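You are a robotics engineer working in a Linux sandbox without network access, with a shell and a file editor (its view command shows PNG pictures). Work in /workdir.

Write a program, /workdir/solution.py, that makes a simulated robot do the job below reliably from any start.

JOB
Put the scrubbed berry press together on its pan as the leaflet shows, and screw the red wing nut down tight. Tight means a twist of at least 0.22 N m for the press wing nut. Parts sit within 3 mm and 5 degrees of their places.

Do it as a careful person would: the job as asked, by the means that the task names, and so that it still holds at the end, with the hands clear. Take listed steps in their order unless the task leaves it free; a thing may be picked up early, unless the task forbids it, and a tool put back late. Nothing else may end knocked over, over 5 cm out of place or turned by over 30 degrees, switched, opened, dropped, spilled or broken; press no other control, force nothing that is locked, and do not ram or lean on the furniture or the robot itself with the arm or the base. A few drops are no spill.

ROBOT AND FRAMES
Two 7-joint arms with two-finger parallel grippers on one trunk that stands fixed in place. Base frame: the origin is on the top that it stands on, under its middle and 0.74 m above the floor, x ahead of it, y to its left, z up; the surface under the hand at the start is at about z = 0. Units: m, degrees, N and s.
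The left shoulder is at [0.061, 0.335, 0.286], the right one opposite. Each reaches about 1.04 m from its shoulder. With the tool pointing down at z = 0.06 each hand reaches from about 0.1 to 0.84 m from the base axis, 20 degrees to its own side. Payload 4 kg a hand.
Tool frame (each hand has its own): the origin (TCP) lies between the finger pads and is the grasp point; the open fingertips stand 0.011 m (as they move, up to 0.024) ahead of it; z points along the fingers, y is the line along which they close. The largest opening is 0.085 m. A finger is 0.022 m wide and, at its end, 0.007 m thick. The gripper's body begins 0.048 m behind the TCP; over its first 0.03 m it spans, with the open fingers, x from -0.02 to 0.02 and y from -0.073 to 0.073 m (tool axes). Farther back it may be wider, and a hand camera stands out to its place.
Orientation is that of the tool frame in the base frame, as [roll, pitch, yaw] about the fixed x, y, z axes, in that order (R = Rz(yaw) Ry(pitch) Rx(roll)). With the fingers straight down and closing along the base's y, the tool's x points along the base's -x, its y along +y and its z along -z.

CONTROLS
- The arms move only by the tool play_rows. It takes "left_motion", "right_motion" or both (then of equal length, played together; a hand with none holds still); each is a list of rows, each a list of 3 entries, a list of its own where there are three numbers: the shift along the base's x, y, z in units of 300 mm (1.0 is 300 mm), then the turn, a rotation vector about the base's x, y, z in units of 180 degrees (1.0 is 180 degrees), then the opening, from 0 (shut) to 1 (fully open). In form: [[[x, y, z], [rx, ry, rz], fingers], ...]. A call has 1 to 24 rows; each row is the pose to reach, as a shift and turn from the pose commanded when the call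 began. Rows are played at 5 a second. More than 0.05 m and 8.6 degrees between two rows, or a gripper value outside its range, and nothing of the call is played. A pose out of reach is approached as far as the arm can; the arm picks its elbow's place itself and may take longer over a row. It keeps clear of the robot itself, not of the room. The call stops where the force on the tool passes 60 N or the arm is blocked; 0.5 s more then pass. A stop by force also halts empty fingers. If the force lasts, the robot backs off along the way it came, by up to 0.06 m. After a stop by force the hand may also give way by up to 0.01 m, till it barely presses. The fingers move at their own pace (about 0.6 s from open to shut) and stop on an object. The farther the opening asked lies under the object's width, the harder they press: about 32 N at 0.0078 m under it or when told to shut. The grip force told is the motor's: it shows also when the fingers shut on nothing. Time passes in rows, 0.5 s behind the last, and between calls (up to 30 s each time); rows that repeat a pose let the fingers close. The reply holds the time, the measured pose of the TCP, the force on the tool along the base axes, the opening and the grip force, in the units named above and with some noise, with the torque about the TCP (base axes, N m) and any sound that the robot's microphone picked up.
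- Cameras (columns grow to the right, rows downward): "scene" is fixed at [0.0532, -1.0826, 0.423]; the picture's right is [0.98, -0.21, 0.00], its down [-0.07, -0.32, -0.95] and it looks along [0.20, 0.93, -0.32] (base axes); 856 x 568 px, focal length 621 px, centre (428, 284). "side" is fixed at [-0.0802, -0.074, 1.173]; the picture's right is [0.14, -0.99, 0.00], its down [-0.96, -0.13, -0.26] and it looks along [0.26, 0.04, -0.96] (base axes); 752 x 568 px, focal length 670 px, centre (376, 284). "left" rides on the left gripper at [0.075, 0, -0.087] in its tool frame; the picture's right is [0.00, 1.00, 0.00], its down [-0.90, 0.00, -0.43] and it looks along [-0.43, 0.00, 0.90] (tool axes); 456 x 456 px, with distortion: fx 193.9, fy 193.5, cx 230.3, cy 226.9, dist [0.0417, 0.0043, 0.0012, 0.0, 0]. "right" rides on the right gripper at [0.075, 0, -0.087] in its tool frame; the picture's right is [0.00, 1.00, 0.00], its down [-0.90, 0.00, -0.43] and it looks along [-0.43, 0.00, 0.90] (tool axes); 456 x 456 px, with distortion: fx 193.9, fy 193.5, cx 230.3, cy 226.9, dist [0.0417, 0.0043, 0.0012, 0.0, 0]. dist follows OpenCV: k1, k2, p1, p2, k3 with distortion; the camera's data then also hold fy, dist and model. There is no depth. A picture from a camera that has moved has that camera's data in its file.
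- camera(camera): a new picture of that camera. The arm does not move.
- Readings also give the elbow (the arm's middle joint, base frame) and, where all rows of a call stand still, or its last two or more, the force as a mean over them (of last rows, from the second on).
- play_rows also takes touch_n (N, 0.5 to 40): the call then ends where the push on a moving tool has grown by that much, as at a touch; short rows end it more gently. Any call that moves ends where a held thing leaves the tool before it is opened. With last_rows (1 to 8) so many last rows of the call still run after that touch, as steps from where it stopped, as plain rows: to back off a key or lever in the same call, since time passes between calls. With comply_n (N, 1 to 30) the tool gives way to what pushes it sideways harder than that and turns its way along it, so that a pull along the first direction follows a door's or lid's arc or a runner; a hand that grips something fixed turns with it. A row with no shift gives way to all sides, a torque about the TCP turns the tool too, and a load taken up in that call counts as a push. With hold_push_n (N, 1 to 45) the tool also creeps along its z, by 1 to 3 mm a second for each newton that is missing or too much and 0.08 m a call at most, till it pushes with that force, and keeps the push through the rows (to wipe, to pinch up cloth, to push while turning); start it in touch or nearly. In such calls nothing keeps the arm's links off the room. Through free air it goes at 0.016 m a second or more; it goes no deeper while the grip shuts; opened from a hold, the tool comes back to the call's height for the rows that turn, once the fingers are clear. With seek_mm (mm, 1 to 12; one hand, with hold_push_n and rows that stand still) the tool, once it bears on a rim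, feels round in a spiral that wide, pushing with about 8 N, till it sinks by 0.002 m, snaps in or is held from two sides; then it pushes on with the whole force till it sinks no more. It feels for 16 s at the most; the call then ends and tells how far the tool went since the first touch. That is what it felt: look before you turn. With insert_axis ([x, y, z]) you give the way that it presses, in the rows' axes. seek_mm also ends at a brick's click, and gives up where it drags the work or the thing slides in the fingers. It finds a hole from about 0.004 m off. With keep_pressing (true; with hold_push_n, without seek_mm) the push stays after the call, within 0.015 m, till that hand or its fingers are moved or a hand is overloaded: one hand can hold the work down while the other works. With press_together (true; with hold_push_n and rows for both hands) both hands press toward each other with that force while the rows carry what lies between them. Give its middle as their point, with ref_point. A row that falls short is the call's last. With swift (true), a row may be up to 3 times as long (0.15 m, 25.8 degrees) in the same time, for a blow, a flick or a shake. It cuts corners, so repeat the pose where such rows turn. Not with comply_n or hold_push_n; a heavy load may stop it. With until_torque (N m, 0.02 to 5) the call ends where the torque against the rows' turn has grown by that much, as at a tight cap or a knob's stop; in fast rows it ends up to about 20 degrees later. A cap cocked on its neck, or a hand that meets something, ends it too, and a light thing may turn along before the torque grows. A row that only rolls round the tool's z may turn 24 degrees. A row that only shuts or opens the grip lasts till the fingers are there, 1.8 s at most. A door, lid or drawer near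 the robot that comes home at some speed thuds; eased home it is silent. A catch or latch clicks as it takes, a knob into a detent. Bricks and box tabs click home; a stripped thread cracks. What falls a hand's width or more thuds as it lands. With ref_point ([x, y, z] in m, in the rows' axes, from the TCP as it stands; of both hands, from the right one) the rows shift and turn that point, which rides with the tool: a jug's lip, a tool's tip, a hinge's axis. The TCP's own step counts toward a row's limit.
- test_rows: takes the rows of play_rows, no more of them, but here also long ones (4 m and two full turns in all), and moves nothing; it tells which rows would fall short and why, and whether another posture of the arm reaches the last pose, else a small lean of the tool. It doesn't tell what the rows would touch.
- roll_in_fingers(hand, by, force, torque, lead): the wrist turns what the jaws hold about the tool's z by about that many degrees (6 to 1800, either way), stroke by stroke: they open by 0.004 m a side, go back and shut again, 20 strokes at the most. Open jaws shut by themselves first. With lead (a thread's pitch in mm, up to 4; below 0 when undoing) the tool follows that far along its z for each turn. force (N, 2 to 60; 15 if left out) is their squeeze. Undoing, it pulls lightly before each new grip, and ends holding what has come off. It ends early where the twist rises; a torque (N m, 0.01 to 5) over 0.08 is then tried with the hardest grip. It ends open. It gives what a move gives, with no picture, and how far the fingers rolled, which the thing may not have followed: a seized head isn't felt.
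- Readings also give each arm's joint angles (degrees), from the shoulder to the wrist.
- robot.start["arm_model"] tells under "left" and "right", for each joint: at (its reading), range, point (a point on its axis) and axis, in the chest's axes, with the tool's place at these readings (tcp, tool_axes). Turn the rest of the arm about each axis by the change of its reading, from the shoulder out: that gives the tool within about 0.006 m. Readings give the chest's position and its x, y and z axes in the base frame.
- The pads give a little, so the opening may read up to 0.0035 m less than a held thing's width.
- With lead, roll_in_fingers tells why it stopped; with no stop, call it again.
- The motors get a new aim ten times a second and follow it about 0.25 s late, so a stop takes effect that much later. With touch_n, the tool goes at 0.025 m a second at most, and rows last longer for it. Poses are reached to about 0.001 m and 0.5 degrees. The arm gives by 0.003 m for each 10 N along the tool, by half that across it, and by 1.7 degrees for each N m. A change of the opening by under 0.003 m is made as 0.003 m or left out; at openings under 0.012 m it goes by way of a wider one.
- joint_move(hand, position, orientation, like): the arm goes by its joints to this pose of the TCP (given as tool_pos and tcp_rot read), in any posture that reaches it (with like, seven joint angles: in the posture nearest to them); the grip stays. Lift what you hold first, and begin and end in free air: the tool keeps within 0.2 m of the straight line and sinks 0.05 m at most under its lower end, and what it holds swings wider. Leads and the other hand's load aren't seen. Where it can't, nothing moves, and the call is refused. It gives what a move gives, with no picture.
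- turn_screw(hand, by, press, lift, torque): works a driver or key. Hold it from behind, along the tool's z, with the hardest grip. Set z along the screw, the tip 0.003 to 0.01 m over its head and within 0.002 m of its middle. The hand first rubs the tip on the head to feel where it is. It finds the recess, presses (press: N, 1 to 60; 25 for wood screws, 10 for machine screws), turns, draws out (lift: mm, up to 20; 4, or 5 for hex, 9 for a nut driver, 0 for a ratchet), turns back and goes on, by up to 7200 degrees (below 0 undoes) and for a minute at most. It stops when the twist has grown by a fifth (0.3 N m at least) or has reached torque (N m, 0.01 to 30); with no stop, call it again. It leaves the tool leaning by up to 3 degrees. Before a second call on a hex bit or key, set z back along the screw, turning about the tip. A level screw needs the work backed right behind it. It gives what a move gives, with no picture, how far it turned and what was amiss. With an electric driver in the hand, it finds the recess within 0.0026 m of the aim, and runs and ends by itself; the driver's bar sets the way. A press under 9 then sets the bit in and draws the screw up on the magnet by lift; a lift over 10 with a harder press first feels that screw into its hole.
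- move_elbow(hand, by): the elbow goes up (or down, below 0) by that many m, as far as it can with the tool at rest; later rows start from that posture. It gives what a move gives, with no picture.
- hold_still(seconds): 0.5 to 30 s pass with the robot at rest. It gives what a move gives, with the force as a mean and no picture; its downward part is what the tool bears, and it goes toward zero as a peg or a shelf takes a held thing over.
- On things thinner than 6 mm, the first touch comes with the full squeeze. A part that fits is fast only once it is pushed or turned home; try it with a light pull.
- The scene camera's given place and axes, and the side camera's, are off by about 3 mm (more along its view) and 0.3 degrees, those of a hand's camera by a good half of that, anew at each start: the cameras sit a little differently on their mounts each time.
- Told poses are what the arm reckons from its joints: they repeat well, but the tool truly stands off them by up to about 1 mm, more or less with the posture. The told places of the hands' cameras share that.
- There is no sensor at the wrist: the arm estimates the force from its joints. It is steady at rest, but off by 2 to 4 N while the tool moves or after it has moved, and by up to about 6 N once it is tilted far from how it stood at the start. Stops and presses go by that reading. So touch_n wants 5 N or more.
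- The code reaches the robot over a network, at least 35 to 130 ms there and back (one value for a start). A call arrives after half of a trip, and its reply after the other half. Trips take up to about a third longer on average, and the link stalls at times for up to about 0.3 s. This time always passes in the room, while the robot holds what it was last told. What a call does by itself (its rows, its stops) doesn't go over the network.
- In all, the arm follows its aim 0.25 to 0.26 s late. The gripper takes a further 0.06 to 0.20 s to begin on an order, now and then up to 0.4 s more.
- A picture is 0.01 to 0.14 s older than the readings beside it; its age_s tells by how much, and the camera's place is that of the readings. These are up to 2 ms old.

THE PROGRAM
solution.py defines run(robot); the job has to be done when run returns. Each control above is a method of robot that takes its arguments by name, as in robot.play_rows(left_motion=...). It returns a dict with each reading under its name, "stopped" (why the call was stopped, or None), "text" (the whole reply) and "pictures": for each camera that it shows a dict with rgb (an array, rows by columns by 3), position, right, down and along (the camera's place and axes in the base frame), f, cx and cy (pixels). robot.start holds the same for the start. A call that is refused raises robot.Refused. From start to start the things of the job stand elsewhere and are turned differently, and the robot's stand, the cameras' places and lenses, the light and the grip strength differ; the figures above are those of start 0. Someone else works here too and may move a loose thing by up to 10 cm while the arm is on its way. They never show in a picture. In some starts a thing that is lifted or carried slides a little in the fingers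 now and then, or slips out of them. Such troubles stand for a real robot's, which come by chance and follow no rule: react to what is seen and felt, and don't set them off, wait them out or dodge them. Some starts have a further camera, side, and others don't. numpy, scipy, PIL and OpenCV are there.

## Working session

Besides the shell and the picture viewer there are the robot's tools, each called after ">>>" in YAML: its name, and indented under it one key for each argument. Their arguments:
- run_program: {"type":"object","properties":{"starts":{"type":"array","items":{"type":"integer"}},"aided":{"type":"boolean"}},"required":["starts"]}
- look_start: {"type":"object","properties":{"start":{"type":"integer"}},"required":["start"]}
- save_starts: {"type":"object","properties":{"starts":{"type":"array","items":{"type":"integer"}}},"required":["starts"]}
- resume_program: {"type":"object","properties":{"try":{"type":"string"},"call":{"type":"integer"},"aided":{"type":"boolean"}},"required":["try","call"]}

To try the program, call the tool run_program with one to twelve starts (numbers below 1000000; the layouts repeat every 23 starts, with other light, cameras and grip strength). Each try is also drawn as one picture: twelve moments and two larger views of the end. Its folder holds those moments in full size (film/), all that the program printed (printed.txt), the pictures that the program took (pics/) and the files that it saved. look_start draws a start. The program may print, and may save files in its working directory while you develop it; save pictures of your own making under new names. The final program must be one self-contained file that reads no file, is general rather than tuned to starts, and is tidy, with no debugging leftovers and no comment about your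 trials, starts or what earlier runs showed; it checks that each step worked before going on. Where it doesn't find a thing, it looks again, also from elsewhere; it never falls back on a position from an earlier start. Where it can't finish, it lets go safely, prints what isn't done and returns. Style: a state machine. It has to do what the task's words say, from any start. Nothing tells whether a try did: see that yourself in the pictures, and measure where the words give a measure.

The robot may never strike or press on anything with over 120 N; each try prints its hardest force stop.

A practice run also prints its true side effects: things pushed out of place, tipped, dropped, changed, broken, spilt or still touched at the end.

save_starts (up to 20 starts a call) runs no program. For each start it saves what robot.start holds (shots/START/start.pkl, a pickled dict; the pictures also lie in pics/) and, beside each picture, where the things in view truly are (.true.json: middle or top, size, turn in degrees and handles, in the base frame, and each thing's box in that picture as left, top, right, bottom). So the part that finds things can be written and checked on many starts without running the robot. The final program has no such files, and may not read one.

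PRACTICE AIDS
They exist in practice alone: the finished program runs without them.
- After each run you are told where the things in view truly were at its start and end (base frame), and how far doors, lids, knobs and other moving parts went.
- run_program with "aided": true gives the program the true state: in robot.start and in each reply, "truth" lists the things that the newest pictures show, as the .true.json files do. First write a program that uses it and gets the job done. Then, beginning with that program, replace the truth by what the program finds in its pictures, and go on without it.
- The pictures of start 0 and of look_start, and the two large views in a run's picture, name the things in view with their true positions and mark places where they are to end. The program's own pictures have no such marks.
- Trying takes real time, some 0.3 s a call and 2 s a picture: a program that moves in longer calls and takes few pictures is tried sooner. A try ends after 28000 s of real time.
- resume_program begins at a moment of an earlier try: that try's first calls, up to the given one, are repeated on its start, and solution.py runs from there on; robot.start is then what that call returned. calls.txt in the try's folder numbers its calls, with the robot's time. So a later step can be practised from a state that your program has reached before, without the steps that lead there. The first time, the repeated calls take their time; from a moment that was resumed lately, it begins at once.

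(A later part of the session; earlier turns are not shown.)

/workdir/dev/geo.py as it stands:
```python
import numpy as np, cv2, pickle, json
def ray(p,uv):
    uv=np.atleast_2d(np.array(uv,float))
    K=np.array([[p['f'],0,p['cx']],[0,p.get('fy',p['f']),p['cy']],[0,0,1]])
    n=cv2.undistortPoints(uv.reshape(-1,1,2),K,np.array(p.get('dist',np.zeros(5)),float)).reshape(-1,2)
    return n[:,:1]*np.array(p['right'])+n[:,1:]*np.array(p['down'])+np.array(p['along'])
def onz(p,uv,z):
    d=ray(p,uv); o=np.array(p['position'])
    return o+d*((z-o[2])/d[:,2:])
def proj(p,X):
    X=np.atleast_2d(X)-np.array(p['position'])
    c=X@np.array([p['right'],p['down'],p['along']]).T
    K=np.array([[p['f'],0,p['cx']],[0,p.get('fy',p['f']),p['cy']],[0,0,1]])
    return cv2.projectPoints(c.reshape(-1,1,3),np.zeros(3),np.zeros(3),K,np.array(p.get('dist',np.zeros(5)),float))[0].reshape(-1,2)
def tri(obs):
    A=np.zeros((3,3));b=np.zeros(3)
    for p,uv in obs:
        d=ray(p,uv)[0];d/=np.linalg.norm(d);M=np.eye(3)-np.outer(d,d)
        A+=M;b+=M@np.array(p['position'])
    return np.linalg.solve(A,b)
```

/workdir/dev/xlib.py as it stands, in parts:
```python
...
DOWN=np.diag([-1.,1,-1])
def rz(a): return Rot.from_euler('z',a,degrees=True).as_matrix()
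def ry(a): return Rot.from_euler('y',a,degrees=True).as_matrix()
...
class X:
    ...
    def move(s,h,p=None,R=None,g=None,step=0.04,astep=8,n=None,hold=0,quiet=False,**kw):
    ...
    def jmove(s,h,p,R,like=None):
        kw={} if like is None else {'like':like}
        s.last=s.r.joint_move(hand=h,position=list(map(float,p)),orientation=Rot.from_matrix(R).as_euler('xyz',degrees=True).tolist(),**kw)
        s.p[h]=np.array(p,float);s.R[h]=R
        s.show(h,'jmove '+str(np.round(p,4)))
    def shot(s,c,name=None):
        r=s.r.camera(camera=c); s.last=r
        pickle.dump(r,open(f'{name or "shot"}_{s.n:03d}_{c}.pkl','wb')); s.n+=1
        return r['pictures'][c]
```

```bash
cd /workdir; cat runs/005_start0/printed.txt | cut -c1-220
```

```text
move [0.35 0.4  0.4 ] t 4.0 [0.3502, 0.4002, 0.3996] [-179.9, 0.1, 180.0] F [0.6, -0.5, 0.3] T [-0.03, 0.16, -0.09] w 0.0851 0.1 [72.5, -15.2, 68.0, 93.2, 14.0, 92.5, 175.4] None
move [ 0.42 -0.12  0.36] t 7.0 [0.4196, -0.1197, 0.3597] [-179.9, 0.1, 89.7] F [-0.4, -1.0, 0.8] T [0.18, -0.32, -0.08] w 0.0851 0.1 [0.4, 19.0, -42.9, 79.1, 12.8, 86.9, 47.3] None
move [ 0.42 -0.12  0.36] t 9.9 [0.4202, -0.1204, 0.3599] [-179.9, 0.0, 0.8] F [2.0, 1.0, 0.0] T [-0.18, 0.2, 0.12] w 0.0851 0.1 [12.2, 15.9, -24.5, 79.6, 6.5, 85.8, -35.6] None
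move [ 0.55 -0.12  0.33] t 11.5 [0.5503, -0.1199, 0.3306] [-179.7, -34.9, -0.1] F [-0.5, -3.3, -0.1] T [0.17, -0.27, 0.54] w 0.0851 0.1 [18.8, 12.5, -18.1, 99.2, 34.2, 44.1, -55.3] None
move [0.5862 0.04   0.1443] t 13.7 [0.5863, 0.0406, 0.1442] [-179.8, -35.0, 0.0] F [-1.7, -2.1, 0.8] T [0.17, -0.23, 0.26] w 0.0851 0.1 [41.3, 40.9, -8.5, 90.8, 57.1, 36.6, -90.5] None
move [ 0.5831 -0.065   0.1443] t 15.1 [0.5833, -0.0648, 0.1446] [-179.7, -35.1, -0.1] F [0.1, -1.7, 1.7] T [0.09, -0.01, 0.07] w 0.0851 0.0 [34.4, 33.5, -4.1, 106.2, 65.5, 24.7, -94.6] None
move [ 0.5801 -0.17    0.1443] t 16.5 [0.5797, -0.17, 0.1448] [-179.9, -35.0, -0.1] F [-1.0, 0.2, 0.2] T [-0.01, -0.23, -0.13] w 0.0851 0.0 [27.8, 28.1, 4.0, 117.2, 79.1, 12.2, -100.2] None
move [ 0.577  -0.275   0.1443] t 18.2 [0.577, -0.2747, 0.1449] [-179.9, -35.0, 0.0] F [-0.8, -3.1, -0.8] T [0.29, -0.13, 0.39] w 0.0851 0.1 [5.5, 25.4, -4.6, 123.1, 114.3, 7.8, -121.3] None
move [ 0.5431 -0.275   0.0831] t 19.5 [0.5436, -0.2746, 0.083] [-179.9, -35.0, 0.0] F [-0.6, -1.9, 1.7] T [0.11, -0.26, 0.34] w 0.0851 0.1 [-8.1, 35.7, -24.5, 131.2, 136.8, 27.4, -141.9] None
move [ 0.5461 -0.17    0.0831] t 21.1 [0.5463, -0.1695, 0.0829] [180.0, -35.0, 0.0] F [0.4, -4.8, -0.2] T [0.55, -0.16, 0.61] w 0.0851 0.1 [11.7, 37.1, -21.4, 124.5, 115.5, 30.0, -135.9] None
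move [ 0.5492 -0.065   0.0831] t 22.7 [0.5489, -0.0653, 0.0829] [180.0, -35.0, 0.0] F [-1.6, -3.7, 0.5] T [0.39, -0.33, 0.43] w 0.0851 0.0 [25.8, 40.9, -20.8, 113.1, 94.8, 34.3, -124.5] None
move [0.5522 0.04   0.0831] t 24.3 [0.5519, 0.0404, 0.0831] [180.0, -35.0, 0.0] F [0.4, -1.8, -0.2] T [0.15, -0.16, 0.16] w 0.0851 0.1 [34.8, 47.4, -23.6, 97.4, 80.4, 42.7, -113.4] None
move [0.5231 0.04   0.0306] t 25.5 [0.5232, 0.0399, 0.031] [-180.0, -35.1, 0.0] F [0.7, -2.0, 1.3] T [0.13, 0.16, 0.21] w 0.0851 0.1 [39.3, 51.5, -20.0, 102.0, 89.6, 40.9, -127.8] None
move [ 0.5201 -0.065   0.0306] t 27.1 [0.5194, -0.0649, 0.0305] [-179.9, -35.0, 0.0] F [-0.4, -3.4, 1.8] T [0.39, 0.05, 0.29] w 0.0851 0.0 [29.8, 46.8, -18.8, 118.0, 109.3, 37.3, -143.5] None
move [ 0.517  -0.17    0.0306] t 28.6 [0.5172, -0.1698, 0.0308] [-179.9, -34.8, -0.1] F [0.5, -2.3, 1.3] T [0.32, 0.06, 0.26] w 0.0851 0.0 [15.0, 44.8, -19.9, 129.9, 130.8, 38.2, -154.4] None
move [ 0.514  -0.275   0.0306] t 30.2 [0.5138, -0.2747, 0.0306] [-179.9, -35.0, -0.1] F [0.3, -0.9, 0.3] T [0.11, -0.16, 0.22] w 0.0851 0.2 [-9.8, 46.7, -28.6, 137.2, 145.9, 43.1, -150.1] None
move [ 0.514  -0.275   0.2806] t 34.3 [0.5142, -0.2748, 0.2806] [-179.9, -35.0, 0.0] F [-0.3, -2.9, -2.0] T [0.3, -0.28, 0.37] w 0.0851 0.0 [-31.6, 5.2, -45.2, 119.4, 26.4, 24.6, -33.4] None
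move [ 0.314 -0.119  0.24 ] t 36.5 [0.3142, -0.1185, 0.2403] [179.8, 0.0, -0.1] F [-0.6, -1.6, 0.8] T [0.29, -0.16, 0.15] w 0.0851 0.1 [-7.2, 14.8, -56.8, 110.1, 14.0, 62.5, -55.5] None
move [ 0.239 -0.119  0.24 ] t 37.7 [0.2395, -0.1195, 0.2396] [179.9, 0.0, -0.2] F [0.4, -0.1, 3.0] T [0.1, 0.0, 0.31] w 0.0851 0.1 [-8.8, 4.1, -60.5, 118.0, 4.3, 60.1, -53.9] None
move [ 0.389 -0.119  0.24 ] t 39.4 [0.3895, -0.1186, 0.2401] [179.9, 0.1, -0.1] F [-1.5, -1.0, 2.1] T [-0.04, -0.36, 0.21] w 0.0851 0.1 [-5.8, 23.8, -53.3, 100.1, 20.6, 66.7, -53.7] None
move [ 0.389 -0.119  0.13 ] t 40.8 [0.3887, -0.119, 0.1299] [179.9, 0.1, -0.2] F [0.4, 0.3, 2.1] T [-0.08, 0.0, 0.23] w 0.0851 0.0 [0.7, 32.8, -45.7, 110.8, 30.7, 49.4, -62.8] None
move [ 0.389 -0.119  0.24 ] t 42.2 [0.3892, -0.1189, 0.2401] [179.9, 0.0, -0.1] F [-0.9, -0.5, 1.9] T [0.1, -0.38, -0.01] w 0.0851 0.1 [-5.8, 23.7, -53.3, 100.3, 20.6, 66.5, -53.7] None
move [ 0.314 -0.119  0.24 ] t 45.4 [0.3144, -0.119, 0.24] [179.9, 0.2, 89.9] F [0.1, -1.2, 1.8] T [0.16, -0.08, 0.1] w 0.0851 0.1 [-19.2, 29.4, -83.8, 109.9, 31.5, 69.9, 14.1] None
move [ 0.314 -0.194  0.24 ] t 46.6 [0.3143, -0.1941, 0.2398] [179.9, 0.1, 89.8] F [-1.8, 1.4, 2.0] T [-0.23, -0.41, 0.12] w 0.0851 0.1 [-40.0, 30.0, -95.4, 116.2, 32.1, 70.1, 21.5] None
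move [ 0.314 -0.044  0.24 ] t 48.2 [0.3139, -0.0435, 0.2396] [179.9, 0.3, 89.8] F [-1.0, 0.3, 1.8] T [-0.15, -0.39, 0.2] w 0.0851 0.0 [-0.3, 33.0, -74.9, 101.4, 33.6, 72.5, 6.4] None
move [ 0.314 -0.044  0.13 ] t 49.7 [0.3141, -0.0438, 0.1296] [-180.0, 0.2, 89.8] F [0.8, -0.1, 3.3] T [0.04, 0.1, -0.01] w 0.0851 0.1 [6.5, 41.1, -64.4, 112.0, 45.0, 57.1, -3.0] None
move [ 0.314 -0.044  0.24 ] t 51.1 [0.3139, -0.0441, 0.2397] [179.9, 0.1, 89.8] F [-1.7, -0.5, 0.9] T [-0.01, -0.23, 0.07] w 0.0851 0.0 [-0.5, 32.7, -74.7, 101.6, 33.4, 72.1, 6.8] None
move [ 0.314 -0.119  0.24 ] t 54.3 [0.3139, -0.1185, 0.2402] [179.8, -0.1, 180.0] F [0.6, 1.4, 1.7] T [-0.35, 0.04, 0.12] w 0.0851 0.0 [-15.7, 50.6, -104.2, 110.1, 48.6, 87.4, 81.4] None
move [ 0.389 -0.119  0.24 ] t 55.5 [0.3893, -0.1193, 0.2404] [179.8, -0.2, 179.9] F [-1.1, -1.0, -0.7] T [0.02, -0.26, 0.13] w 0.0851 0.0 [-15.5, 55.5, -100.5, 100.0, 54.1, 92.7, 91.1] None
move [ 0.239 -0.119  0.24 ] t 57.1 [0.2393, -0.1194, 0.2396] [179.8, 0.1, 179.9] F [0.7, -0.2, 2.2] T [0.15, 0.02, -0.03] w 0.0851 0.0 [-13.9, 45.6, -108.8, 118.1, 43.1, 82.5, 71.1] None
move [ 0.239 -0.119  0.13 ] t 58.6 [0.2385, -0.119, 0.1304] [179.8, -0.1, 179.9] F [-1.6, -1.7, 0.7] T [0.22, -0.37, 0.0] w 0.0851 0.1 [-6.0, 51.8, -92.8, 130.1, 57.6, 68.1, 61.2] None
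move [ 0.239 -0.119  0.24 ] t 60.0 [0.2386, -0.119, 0.2404] [-180.0, 0.0, 180.0] F [-0.5, 0.0, 1.5] T [0.17, -0.25, 0.15] w 0.0851 0.1 [-13.9, 45.1, -108.5, 117.9, 42.7, 82.4, 71.6] None
............................................................................................................................................................................................................................
```

```bash
cd /workdir/dev && cat > /tmp/a.py <<'E'
import sys; sys.path.insert(0,'/workdir/dev')
from geo import *
import glob
fs=sorted(glob.glob('../runs/005_start0/leaf*.pkl'))
up=np.array([0.485,0,0.875])
out=[]
ys=[0.04,-0.065,-0.17,-0.275]
k=0
for v in (0.22,0.135,0.05):
    row=[]
    for y in ys:
        p=pickle.load(open(fs[k],'rb'))['pictures']['right'];k+=1
        a,b=np.meshgrid(np.linspace(0.06,-0.06,480),np.linspace(0.055,-0.055,440))
        X=np.stack([0.553+(y+a+0.12)*0.029,y+a,0*a],-1)+up*(v+b)[...,None]
        uv=proj(p,X.reshape(-1,3)).reshape(440,480,2).astype(np.float32)
        row.append((y,cv2.remap(p['rgb'],uv[...,0],uv[...,1],cv2.INTER_CUBIC)))
    out.append(np.hstack([r[1] for r in sorted(row,key=lambda t:-t[0])]))
    ys=ys[::-1]
im=np.vstack(out).astype(float); im=255*(im/im.max())**0.8
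cv2.imwrite('../v/leaf.png',im[:,:,::-1])
E
python3 /tmp/a.py
```

```text
[ WARN:0@1.039] global loadsave.cpp:1063 imwrite_ Unsupported depth image for selected encoder is fallbacked to CV_8U.
```

View /workdir/v/leaf.png

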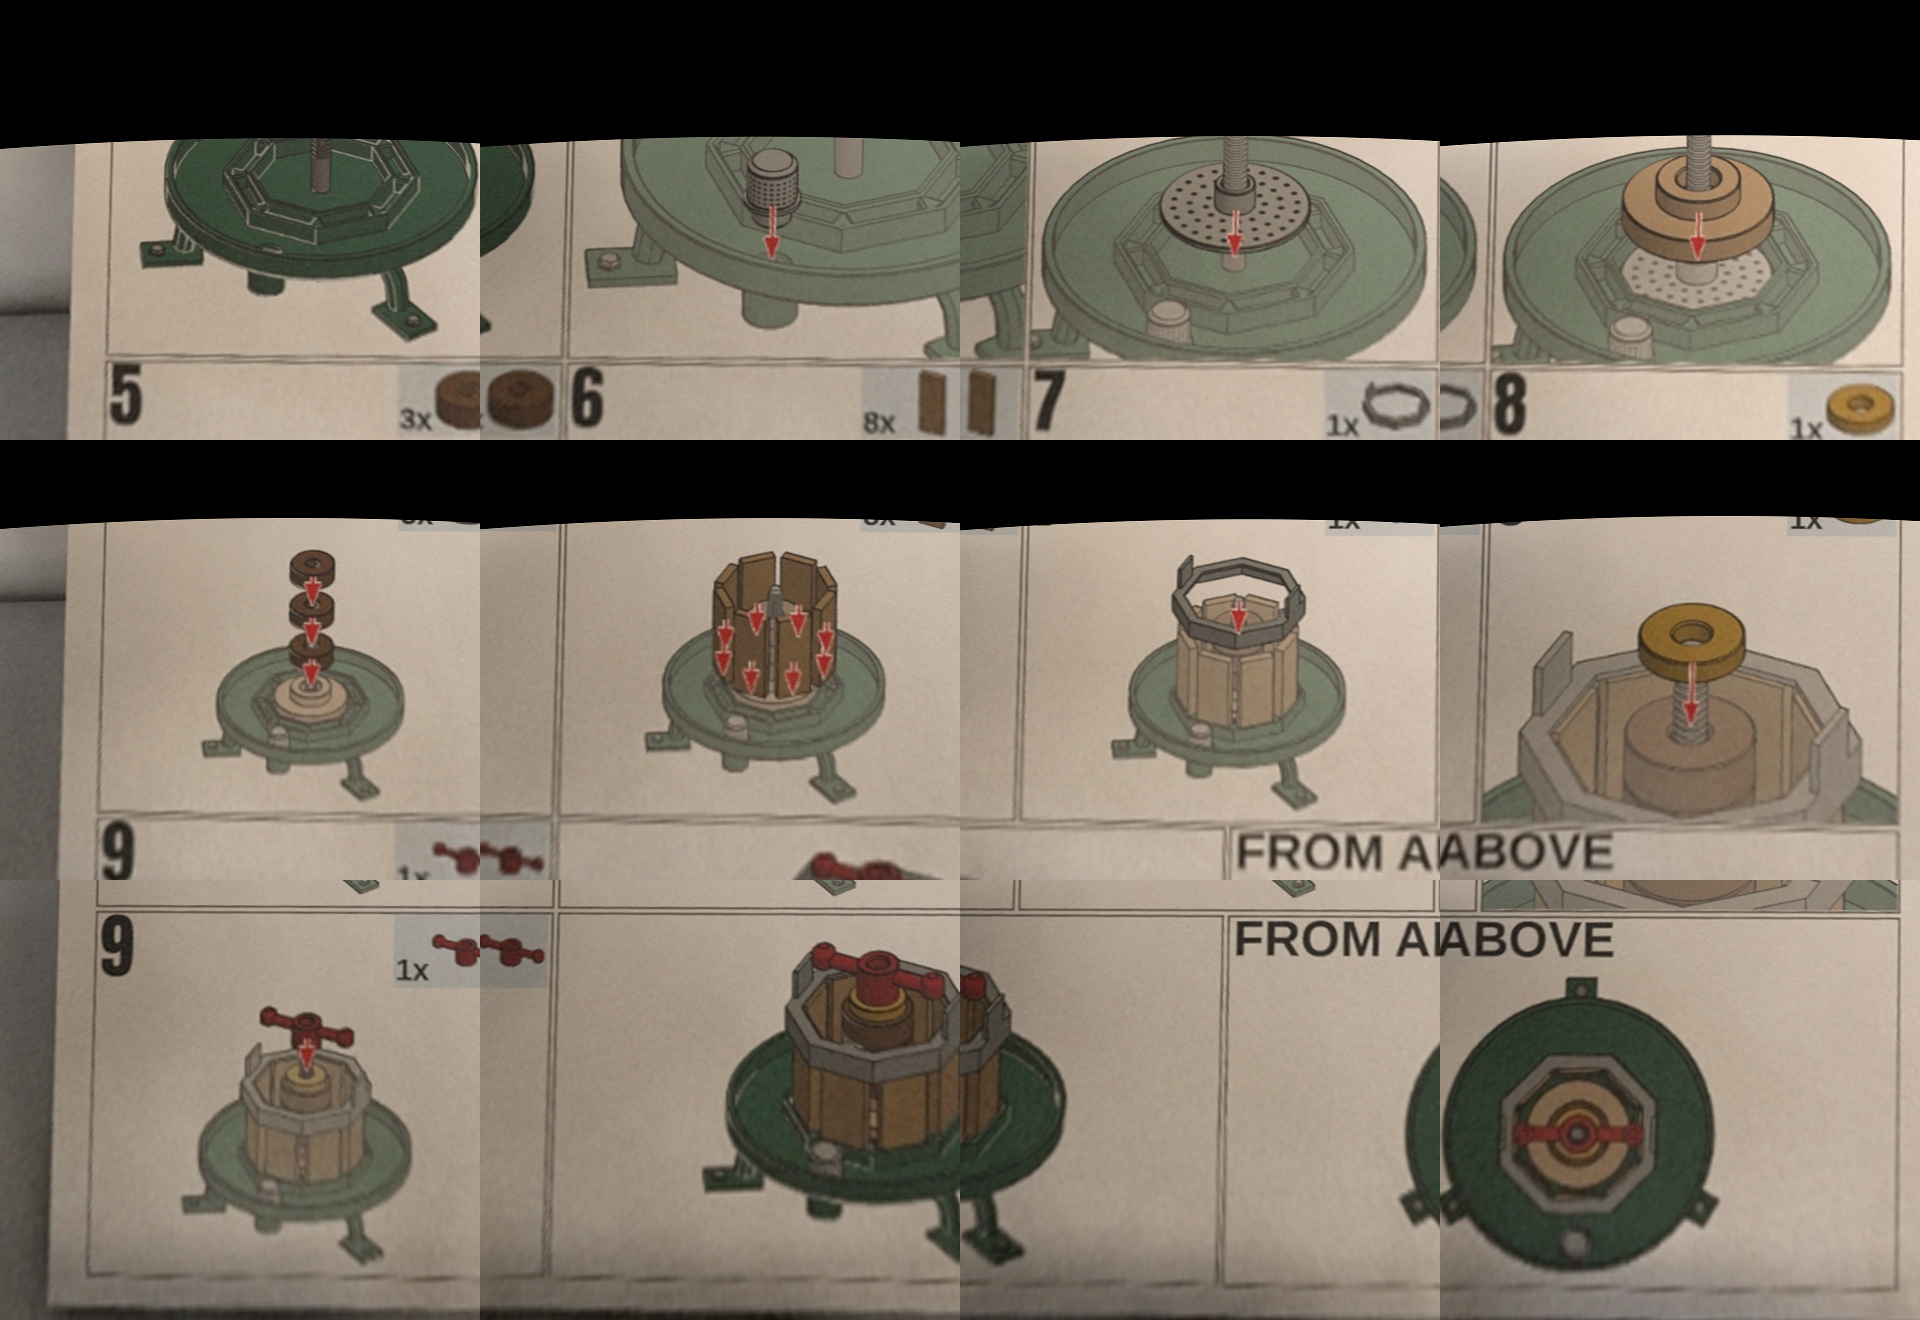

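```bash
cd /workdir/dev && cat > sheet.py <<'E'
import sys,pickle,cv2,numpy as np
def load(f):
    if f.endswith('.png'): return cv2.imread(f)[:,:,::-1]
    r=pickle.load(open(f,'rb')); return list(r['pictures'].values())[0]['rgb']
def sheet(ims,out,cols=4,scale=1,gamma=0.7,labels=None):
    L=[]
    for i,im in enumerate(ims):
        im=(255*(im/255.)**gamma).astype(np.uint8)
        im=cv2.resize(im,None,fx=scale,fy=scale,interpolation=cv2.INTER_CUBIC if scale>=1 else cv2.INTER_AREA)
        if L and im.shape!=L[0].shape: im=cv2.resize(im,L[0].shape[1::-1])
        cv2.putText(im,str(labels[i] if labels else i),(5,20),0,0.6,(255,255,0),2); L.append(im)
    while len(L)%cols: L.append(0*L[0])
    cv2.imwrite(out,np.vstack([np.hstack(L[i:i+cols]) for i in range(0,len(L),cols)])[:,:,::-1])
if __name__=='__main__':
    sheet([load(f) for f in sys.argv[4:]],sys.argv[1],int(sys.argv[2]),float(sys.argv[3]),labels=[f.split('/')[-1][:-4] for f in sys.argv[4:]])
E
python3 sheet.py ../v/a.png 4 1 ../runs/005_start0/pan*.pkl
```

```text
(no output)
```

View /workdir/v/a.png

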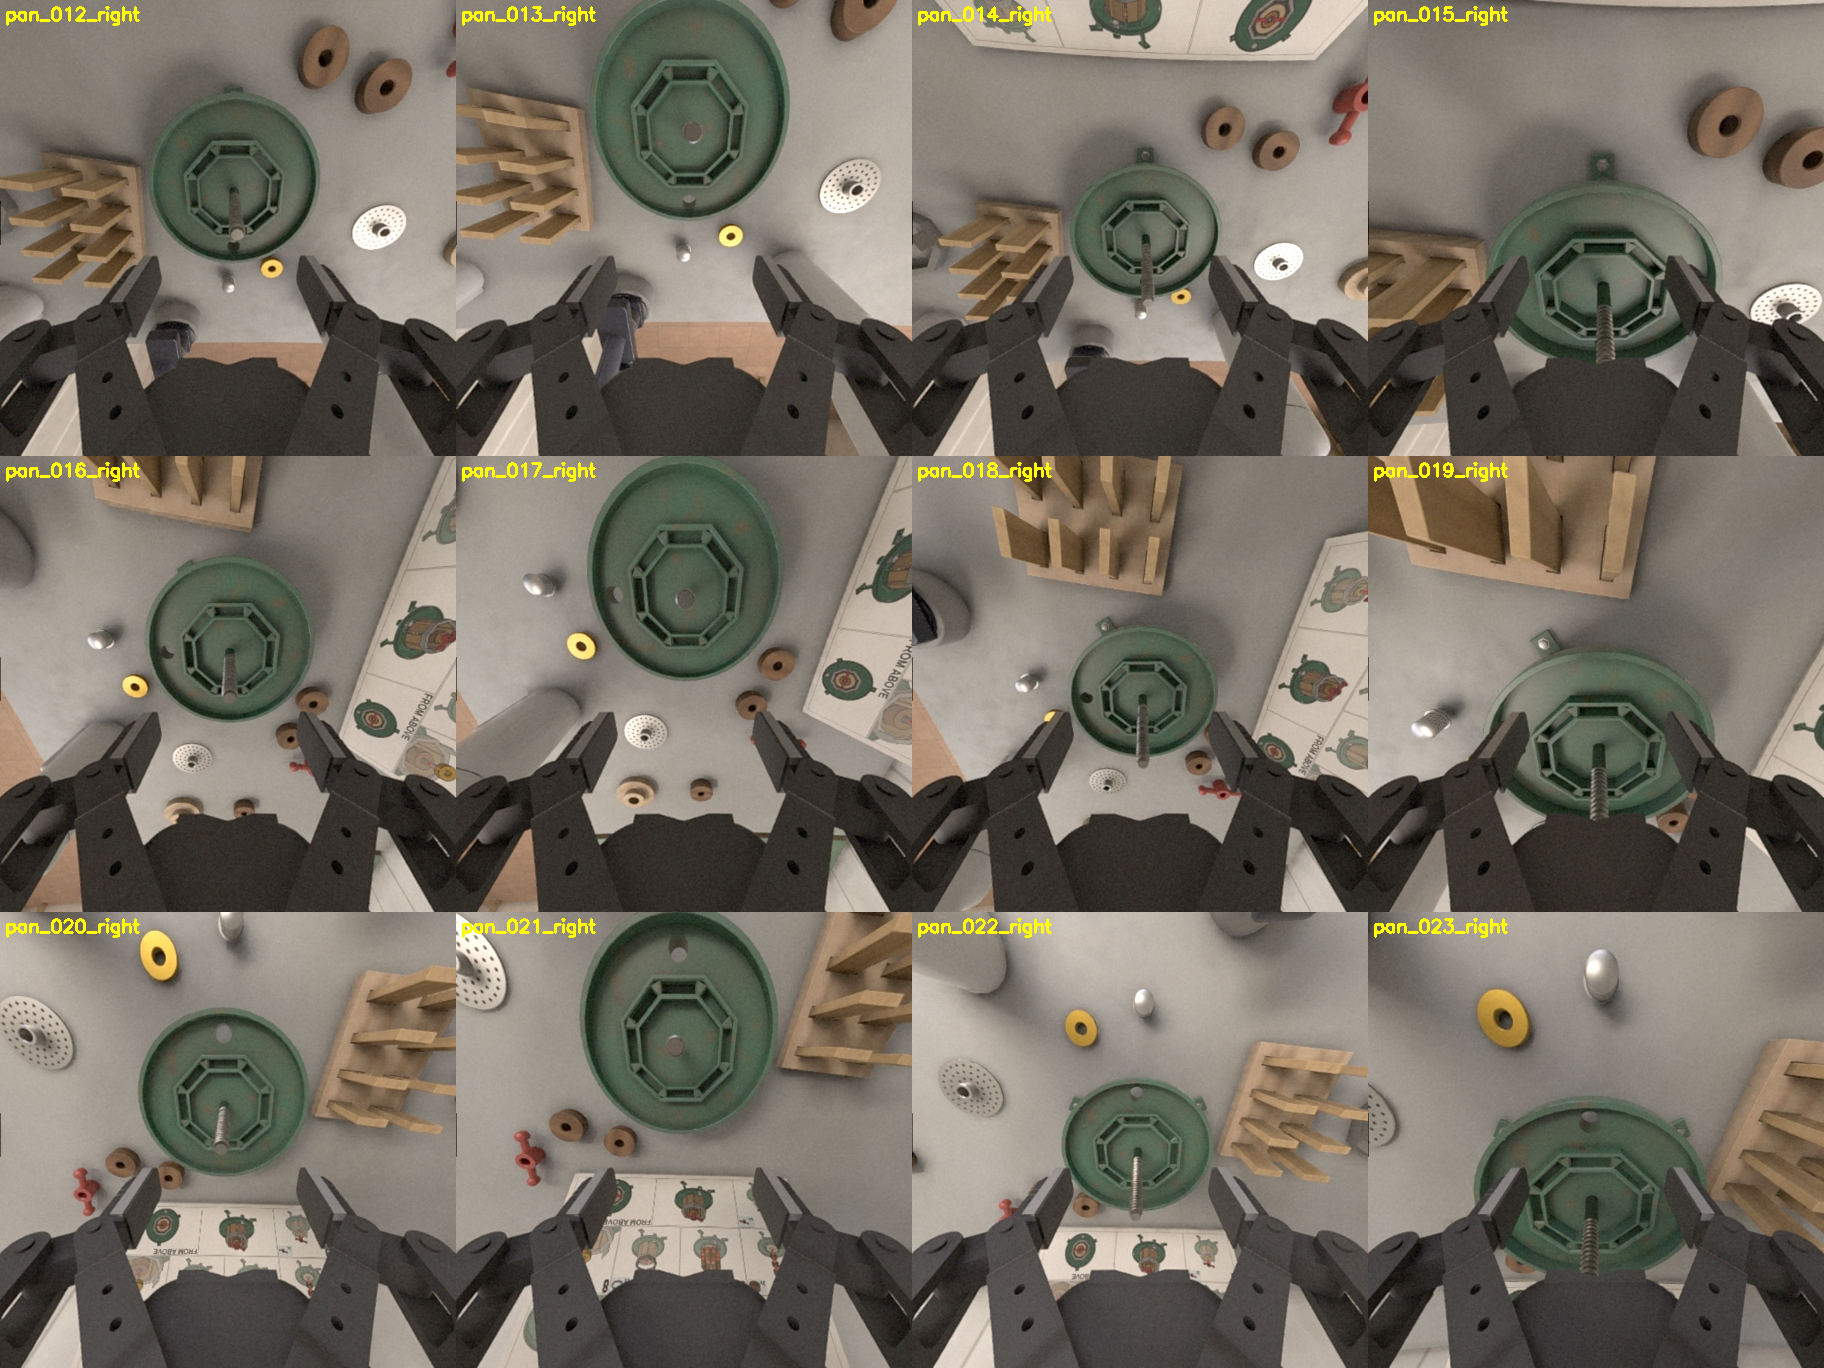

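```bash
cd /workdir/dev && cat >> geo.py <<'E'
def ortho(p,c,half,res,yaw=0):
    n=int(2*half/res); g=(np.arange(n)-(n-1)/2)*res
    a,b=np.meshgrid(g,-g); cs,sn=np.cos(np.radians(yaw)),np.sin(np.radians(yaw))
    X=np.stack([c[0]+a*cs-b*sn,c[1]+a*sn+b*cs,c[2]+0*a],-1)
    uv=proj(p,X.reshape(-1,3)).reshape(n,n,2).astype(np.float32)
    return cv2.remap(p['rgb'],uv[...,0],uv[...,1],cv2.INTER_CUBIC)
def ld(f):
    r=pickle.load(open(f,'rb')); return list(r['pictures'].values())[0]
E
cat > /tmp/a.py <<'E'
import sys; sys.path.insert(0,'/workdir/dev')
from geo import *
from sheet import sheet
import glob
P=[ld(f) for f in sorted(glob.glob('../runs/005_start0/pan*.pkl'))]
print(tri([(P[0],(236,234)),(P[1],(692-456,132)),(P[5],(685-456,599-456)),(P[9],(675-456,1046-912)),(P[8],(221,1149-912)),(P[4],(230,695-456))]))
c=[0.313,-0.116]
idx=[0,1,4,5,8,9,2,6,10]
g=(np.arange(260)-129.5)*0.001; r=np.hypot(*np.meshgrid(g,g))
for z in np.arange(0.036,0.075,0.002):
    O=np.array([cv2.cvtColor(ortho(P[i],c+[z],0.13,0.001),cv2.COLOR_RGB2GRAY).astype(np.float32) for i in idx])
    O=np.log(O+5); O=np.array([o-cv2.GaussianBlur(o,(0,0),3) for o in O])
    m=np.median(O,0)
    print(round(z,3),[round(float((m[(r>a)&(r<b)]**2).mean()*1e3),2) for a,b in ((0.045,0.07),(0.075,0.102),(0.104,0.125))])
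sheet([ortho(P[i],c+[0.058],0.13,0.0003) for i in (1,9)],'../v/a.png',2)
E
python3 /tmp/a.py
```

```text
[ 0.31530923 -0.12387196  0.18481182]
0.036 [9.47, 2.05, 0.97]
0.038 [10.21, 1.87, 1.15]
0.04 [10.39, 1.81, 1.46]
0.042 [10.76, 1.68, 1.84]
0.044 [11.24, 1.6, 2.19]
0.046 [12.17, 1.53, 2.6]
0.048 [13.08, 1.46, 2.99]
0.05 [14.96, 1.45, 3.34]
0.052 [17.43, 1.42, 3.7]
0.054 [21.1, 1.43, 4.04]
0.056 [24.62, 1.55, 4.26]
0.058 [28.79, 1.76, 4.49]
0.06 [32.97, 1.86, 4.84]
0.062 [37.53, 1.94, 5.36]
0.064 [39.81, 2.01, 6.05]
0.066 [40.28, 2.19, 6.61]
0.068 [37.81, 2.29, 6.8]
0.07 [33.36, 2.34, 6.39]
0.072 [28.47, 2.33, 5.76]
0.074 [22.72, 2.21, 4.81]
```

View /workdir/v/a.png

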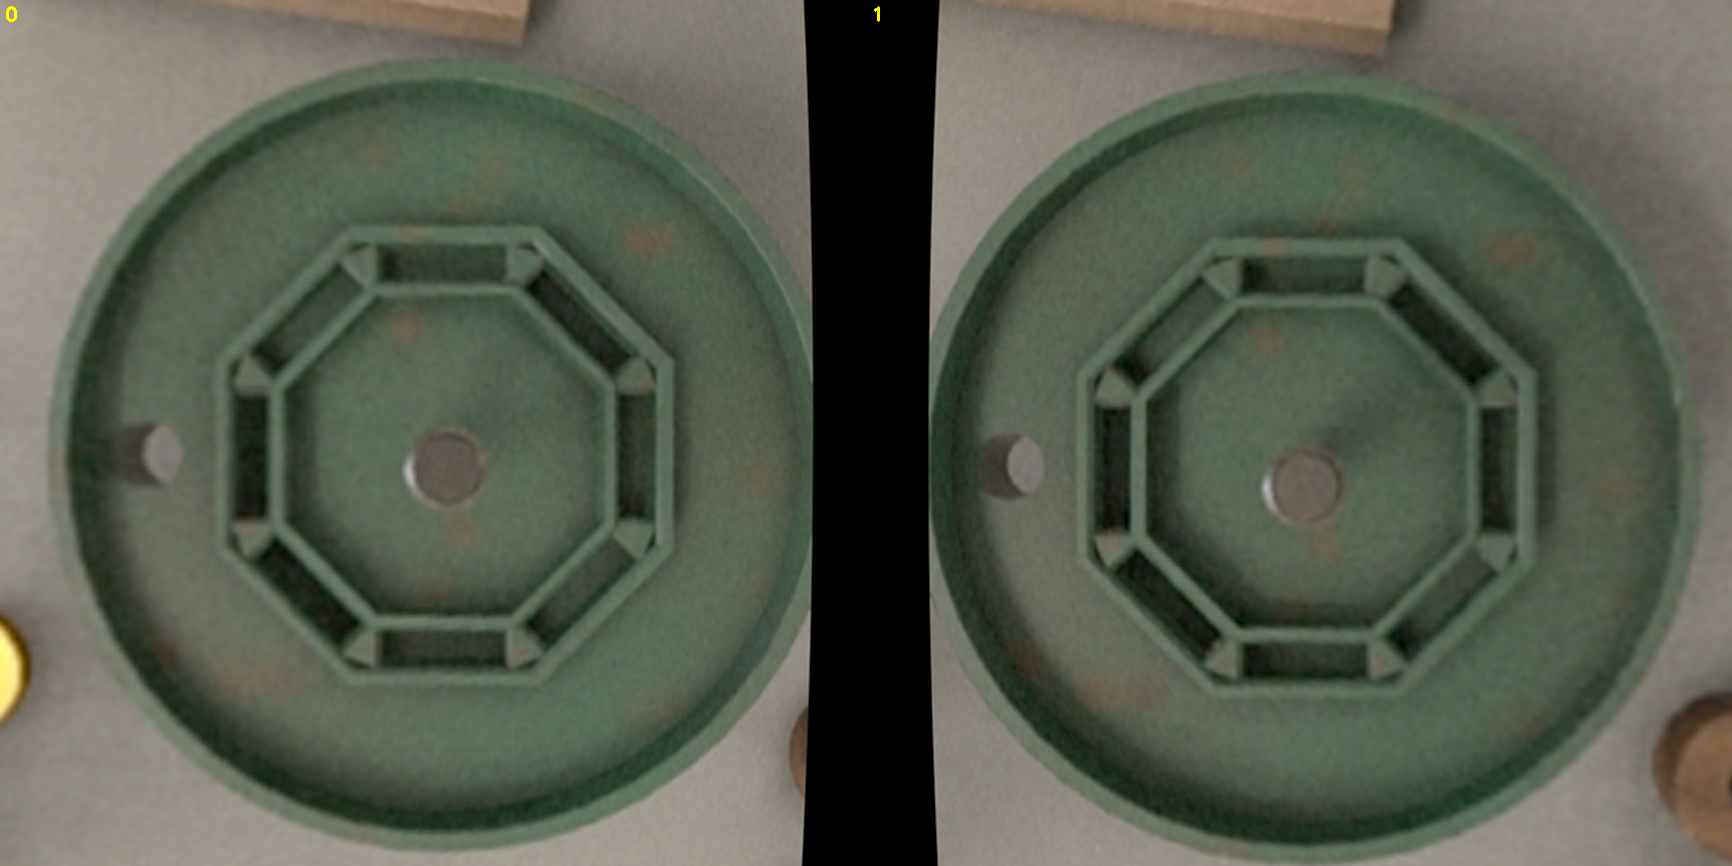

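```bash
cd /workdir
cd dev; python3 -c "
from geo import *
import glob
P=[ld(f) for f in sorted(glob.glob('../runs/005_start0/pan*.pkl'))]
print(onz(P[10],[(528-912+456+0,0)],0.026))
print(onz(P[9],[(525-456,1160-912),(521-456,1137-912),(535-456,1179-912)],0.024))
"; cd ..
cat > dev/x1.py <<'E'
def run(robot):
    x=X(robot)
    L='left';h='right'
    x.move(L,[0.40,0.25,0.36],rz(90)@DOWN,quiet=True)
    RL=rz(-90)@ry(-80)@rz(180)@DOWN
    x.jmove(L,[0.40,-0.22,0.30],RL,like=[50,40,0,80,0,-20,0])
    x.move(h,[0.42,-0.40,0.33],rz(-90)@DOWN)
    x.move(h,[0.42,-0.40,0.33],rz(-179)@DOWN)
    V=rz(180)@DOWN
    x.move(h,[0.40,-0.34,0.29],V,hold=1); x.shot(L,'grip');x.shot('scene','grip')
    x.move(h,g=0,hold=4); x.shot(L,'grip'); x.shot(h,'own')
    x.move(h,R=rz(-90)@DOWN,hold=1); x.shot(L,'grip')
    x.move(h,g=0.5,hold=4); x.shot(L,'grip'); x.shot(h,'own')
    x.move(h,g=1,hold=4); x.shot(L,'grip'); x.shot(h,'own')
    parts=[('drain',0.23,-0.389,0.029,180),('press',0.192,-0.564,0.038,150),('spacer',0.349,-0.556,0.024,180),('collar',0.143,-0.203,0.023,250),('strainer',0.116,-0.115,0.040,250)]
    for n,a,b,z,yaw in parts:
        R=rz(yaw)@DOWN
        x.move(h,[0.3,-0.4,0.25],V,quiet=True)
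        if b>-0.3: x.move(h,[0.22,-0.25,0.16],R,quiet=True)
        x.move(h,[a,b,0.12],R,quiet=True)
        x.move(h,[a,b,z+0.02],R,hold=1); x.shot(h,n)
        x.move(h,[a,b,z],R,touch_n=8)
        x.move(h,g=0,hold=3)
        x.move(h,[a,b,0.15],R)
        if b>-0.3: x.move(h,[0.22,-0.25,0.16],R,quiet=True)
        x.move(h,[0.3,-0.4,0.25],V,quiet=True)
        x.move(h,[0.40,-0.34,0.39],V,quiet=True)
        x.move(h,[0.40,-0.22,0.39],V,hold=1); x.shot(L,n); x.shot(h,n)
        x.move(h,[0.40,-0.21,0.42],V,hold=1); x.shot(L,n)
        x.move(h,[0.40,-0.34,0.39],V,quiet=True)
        x.move(h,[0.3,-0.4,0.25],V,quiet=True)
        if b>-0.3: x.move(h,[0.22,-0.25,0.16],R,quiet=True)
        x.move(h,[a,b,0.1],R,quiet=True)
        x.move(h,[a,b,z+0.002],R,quiet=True)
        x.move(h,g=1,hold=3,quiet=True)
        x.move(h,[a,b,0.15],R,quiet=True)
        if b>-0.3: x.move(h,[0.22,-0.25,0.16],R,quiet=True)
    r=robot.test_rows(right_motion=[[[0,0,0],[0,0,0.9],1],[[-0.4,0.4,0],[0,0,0.9],1],[[3,0,0],[0,0,0],1]])
    print(r)
    r=robot.test_rows(right_motion=[[[0,0,0.1],[0,0,0.],1]])
    print(r)
    print('\n'*3000)
E
cat dev/xlib.py dev/x1.py > solution.py
```

```text
[[ 0.04386461 -0.28262577  0.026     ]]
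[[ 0.49864756 -0.40309842  0.024     ]
 [ 0.45387224 -0.39398668  0.024     ]
 [ 0.53996776 -0.39951029  0.024     ]]
```

>>> run_program:
  starts: [0]
  aided: true

```text
start 0: the program crashed; ended at 3 s after 2 calls; force stops 0; side effects: none; picture: runs/006_start0/film.png
truly, at the start (base frame, m): outlet strainer middle [0.116, -0.115, 0.018], turned -11.0 degrees; drain plate middle [0.23, -0.389, 0.01], turned -20.0 degrees; wooden press plate middle [0.192, -0.564, 0.015], turned 39.0 degrees; spacer block middle [0.468, -0.235, 0.011], turned -9.0 degrees; spacer block middle [0.437, -0.318, 0.011], turned -116.0 degrees; spacer block middle [0.349, -0.556, 0.011], turned -2.0 degrees; thrust collar middle [0.143, -0.203, 0.005], turned 23.0 degrees; oak stave middle [0.197, 0.141, 0.054], turned -98.0 degrees; oak stave middle [0.243, 0.135, 0.054], turned -98.0 degrees; oak stave middle [0.288, 0.128, 0.054], turned -98.0 degrees; oak stave middle [0.334, 0.122, 0.054], turned -98.0 degrees; oak stave middle [0.188, 0.076, 0.054], turned -98.0 degrees; oak stave middle [0.234, 0.069, 0.054], turned -98.0 degrees; oak stave middle [0.279, 0.063, 0.054], turned -98.0 degrees; oak stave middle [0.325, 0.057, 0.054], turned -98.0 degrees; basket hoop middle [0.286, 0.307, 0.022], turned -79.0 degrees
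truly, at the end (base frame, m): outlet strainer middle [0.116, -0.115, 0.018], turned -11.0 degrees; drain plate middle [0.23, -0.389, 0.01], turned -20.0 degrees; wooden press plate middle [0.192, -0.564, 0.015], turned 39.0 degrees; spacer block middle [0.468, -0.235, 0.011], turned -9.0 degrees; spacer block middle [0.437, -0.318, 0.011], turned -116.0 degrees; spacer block middle [0.349, -0.556, 0.011], turned -2.0 degrees; thrust collar middle [0.143, -0.203, 0.005], turned 23.0 degrees; oak stave middle [0.197, 0.141, 0.054], turned -98.0 degrees; oak stave middle [0.243, 0.135, 0.054], turned -98.0 degrees; oak stave middle [0.288, 0.128, 0.054], turned -98.0 degrees; oak stave middle [0.334, 0.122, 0.054], turned -98.0 degrees; oak stave middle [0.188, 0.076, 0.054], turned -98.0 degrees; oak stave middle [0.234, 0.069, 0.054], turned -98.0 degrees; oak stave middle [0.279, 0.063, 0.054], turned -98.0 degrees; oak stave middle [0.325, 0.057, 0.054], turned -98.0 degrees; basket hoop middle [0.286, 0.307, 0.022], turned -79.0 degrees
Traceback (most recent call last):
  File "solution.py", line 54, in run
    x.jmove(L,[0.40,-0.22,0.30],RL,like=[50,40,0,80,0,-20,0])
    ~~~~~~~^^^^^^^^^^^^^^^^^^^^^^^^^^^^^^^^^^^^^^^^^^^^^^^^^^
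  File "solution.py", line 42, in jmove
    s.last=s.r.joint_move(hand=h,position=list(map(float,p)),orientation=Rot.from_matrix(R).as_euler('xyz',degrees=True).tolist(),**kw)
           ~~~~~~~~~~~~~~^^^^^^^^^^^^^^^^^^^^^^^^^^^^^^^^^^^^^^^^^^^^^^^^^^^^^^^^^^^^^^^^^^^^^^^^^^^^^^^^^^^^^^^^^^^^^^^^^^^^^^^^^^^^^^
Refused: it found no way there; nothing moved
```

```bash
cd /workdir; grep -v '^$' runs/006_start0/printed.txt | cut -c1-700 | grep -v '^left_\|^right_\|^chest'; ls runs/006_start0
```

```text
Traceback (most recent call last):
  File "solution.py", line 54, in run
    x.jmove(L,[0.40,-0.22,0.30],RL,like=[50,40,0,80,0,-20,0])
    ~~~~~~~^^^^^^^^^^^^^^^^^^^^^^^^^^^^^^^^^^^^^^^^^^^^^^^^^^
  File "solution.py", line 42, in jmove
    s.last=s.r.joint_move(hand=h,position=list(map(float,p)),orientation=Rot.from_matrix(R).as_euler('xyz',degrees=True).tolist(),**kw)
           ~~~~~~~~~~~~~~^^^^^^^^^^^^^^^^^^^^^^^^^^^^^^^^^^^^^^^^^^^^^^^^^^^^^^^^^^^^^^^^^^^^^^^^^^^^^^^^^^^^^^^^^^^^^^^^^^^^^^^^^^^^^^
Refused: it found no way there; nothing moved
calls.txt
film
film.png
pics
printed.txt
solution.py
```

```bash
cd /workdir && python3 - <<'E'
s=open('dev/x1.py').read()
s=s.replace("""    x.move(L,[0.40,0.25,0.36],rz(90)@DOWN,quiet=True)
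    RL=rz(-90)@ry(-80)@rz(180)@DOWN
    x.jmove(L,[0.40,-0.22,0.30],RL,like=[50,40,0,80,0,-20,0])
    x.move(h,[0.42,-0.40,0.33],rz(-90)@DOWN)
    x.move(h,[0.42,-0.40,0.33],rz(-179)@DOWN)
""","""    x.move(h,[0.42,-0.42,0.33],rz(-90)@DOWN)
    x.move(h,[0.42,-0.42,0.33],rz(-179)@DOWN)
    x.move(L,[0.40,0.05,0.36],rz(-120)@DOWN,quiet=True)
    x.move(L,[0.40,0.0,0.36],rz(-260)@DOWN,quiet=True)
    RL=rz(-90)@ry(-100)@rz(180)@DOWN
    x.move(L,[0.40,-0.22,0.30],RL)
""").replace("[0.40,-0.34,0.29]","[0.40,-0.35,0.30]").replace("[0.40,-0.22,0.39]","[0.40,-0.215,0.38]")
open('dev/x1.py','w').write(s)
E
cat dev/xlib.py dev/x1.py > solution.py
```

```text
(no output)
```

>>> run_program:
  starts: [0]
  aided: true

```text
start 0: the program ran to its end; ended at 174 s after 129 calls; force stops 0; side effects: none; picture: runs/007_start0/film.png
truly, at the start (base frame, m): outlet strainer middle [0.116, -0.115, 0.018], turned -11.0 degrees; drain plate middle [0.23, -0.389, 0.01], turned -20.0 degrees; wooden press plate middle [0.192, -0.564, 0.015], turned 39.0 degrees; spacer block middle [0.468, -0.235, 0.011], turned -9.0 degrees; spacer block middle [0.437, -0.318, 0.011], turned -116.0 degrees; spacer block middle [0.349, -0.556, 0.011], turned -2.0 degrees; thrust collar middle [0.143, -0.203, 0.005], turned 23.0 degrees; oak stave middle [0.197, 0.141, 0.054], turned -98.0 degrees; oak stave middle [0.243, 0.135, 0.054], turned -98.0 degrees; oak stave middle [0.288, 0.128, 0.054], turned -98.0 degrees; oak stave middle [0.334, 0.122, 0.054], turned -98.0 degrees; oak stave middle [0.188, 0.076, 0.054], turned -98.0 degrees; oak stave middle [0.234, 0.069, 0.054], turned -98.0 degrees; oak stave middle [0.279, 0.063, 0.054], turned -98.0 degrees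; oak stave middle [0.325, 0.057, 0.054], turned -98.0 degrees; basket hoop middle [0.286, 0.307, 0.022], turned -79.0 degrees
truly, at the end (base frame, m): outlet strainer middle [0.116, -0.115, 0.018], turned -9.0 degrees; drain plate middle [0.23, -0.389, 0.01], turned -20.0 degrees; wooden press plate middle [0.192, -0.564, 0.015], turned 39.0 degrees; spacer block middle [0.468, -0.235, 0.011], turned -9.0 degrees; spacer block middle [0.437, -0.318, 0.011], turned -116.0 degrees; spacer block middle [0.349, -0.557, 0.011], turned -3.0 degrees; thrust collar middle [0.143, -0.203, 0.005], turned 23.0 degrees; oak stave middle [0.197, 0.141, 0.054], turned -98.0 degrees; oak stave middle [0.243, 0.135, 0.054], turned -98.0 degrees; oak stave middle [0.288, 0.128, 0.054], turned -98.0 degrees; oak stave middle [0.334, 0.122, 0.054], turned -98.0 degrees; oak stave middle [0.188, 0.076, 0.054], turned -98.0 degrees; oak stave middle [0.234, 0.069, 0.054], turned -98.0 degrees; oak stave middle [0.279, 0.063, 0.054], turned -98.0 degrees; oak stave middle [0.325, 0.057, 0.054], turned -98.0 degrees; basket hoop middle [0.286, 0.307, 0.022], turned -79.0 degrees
```

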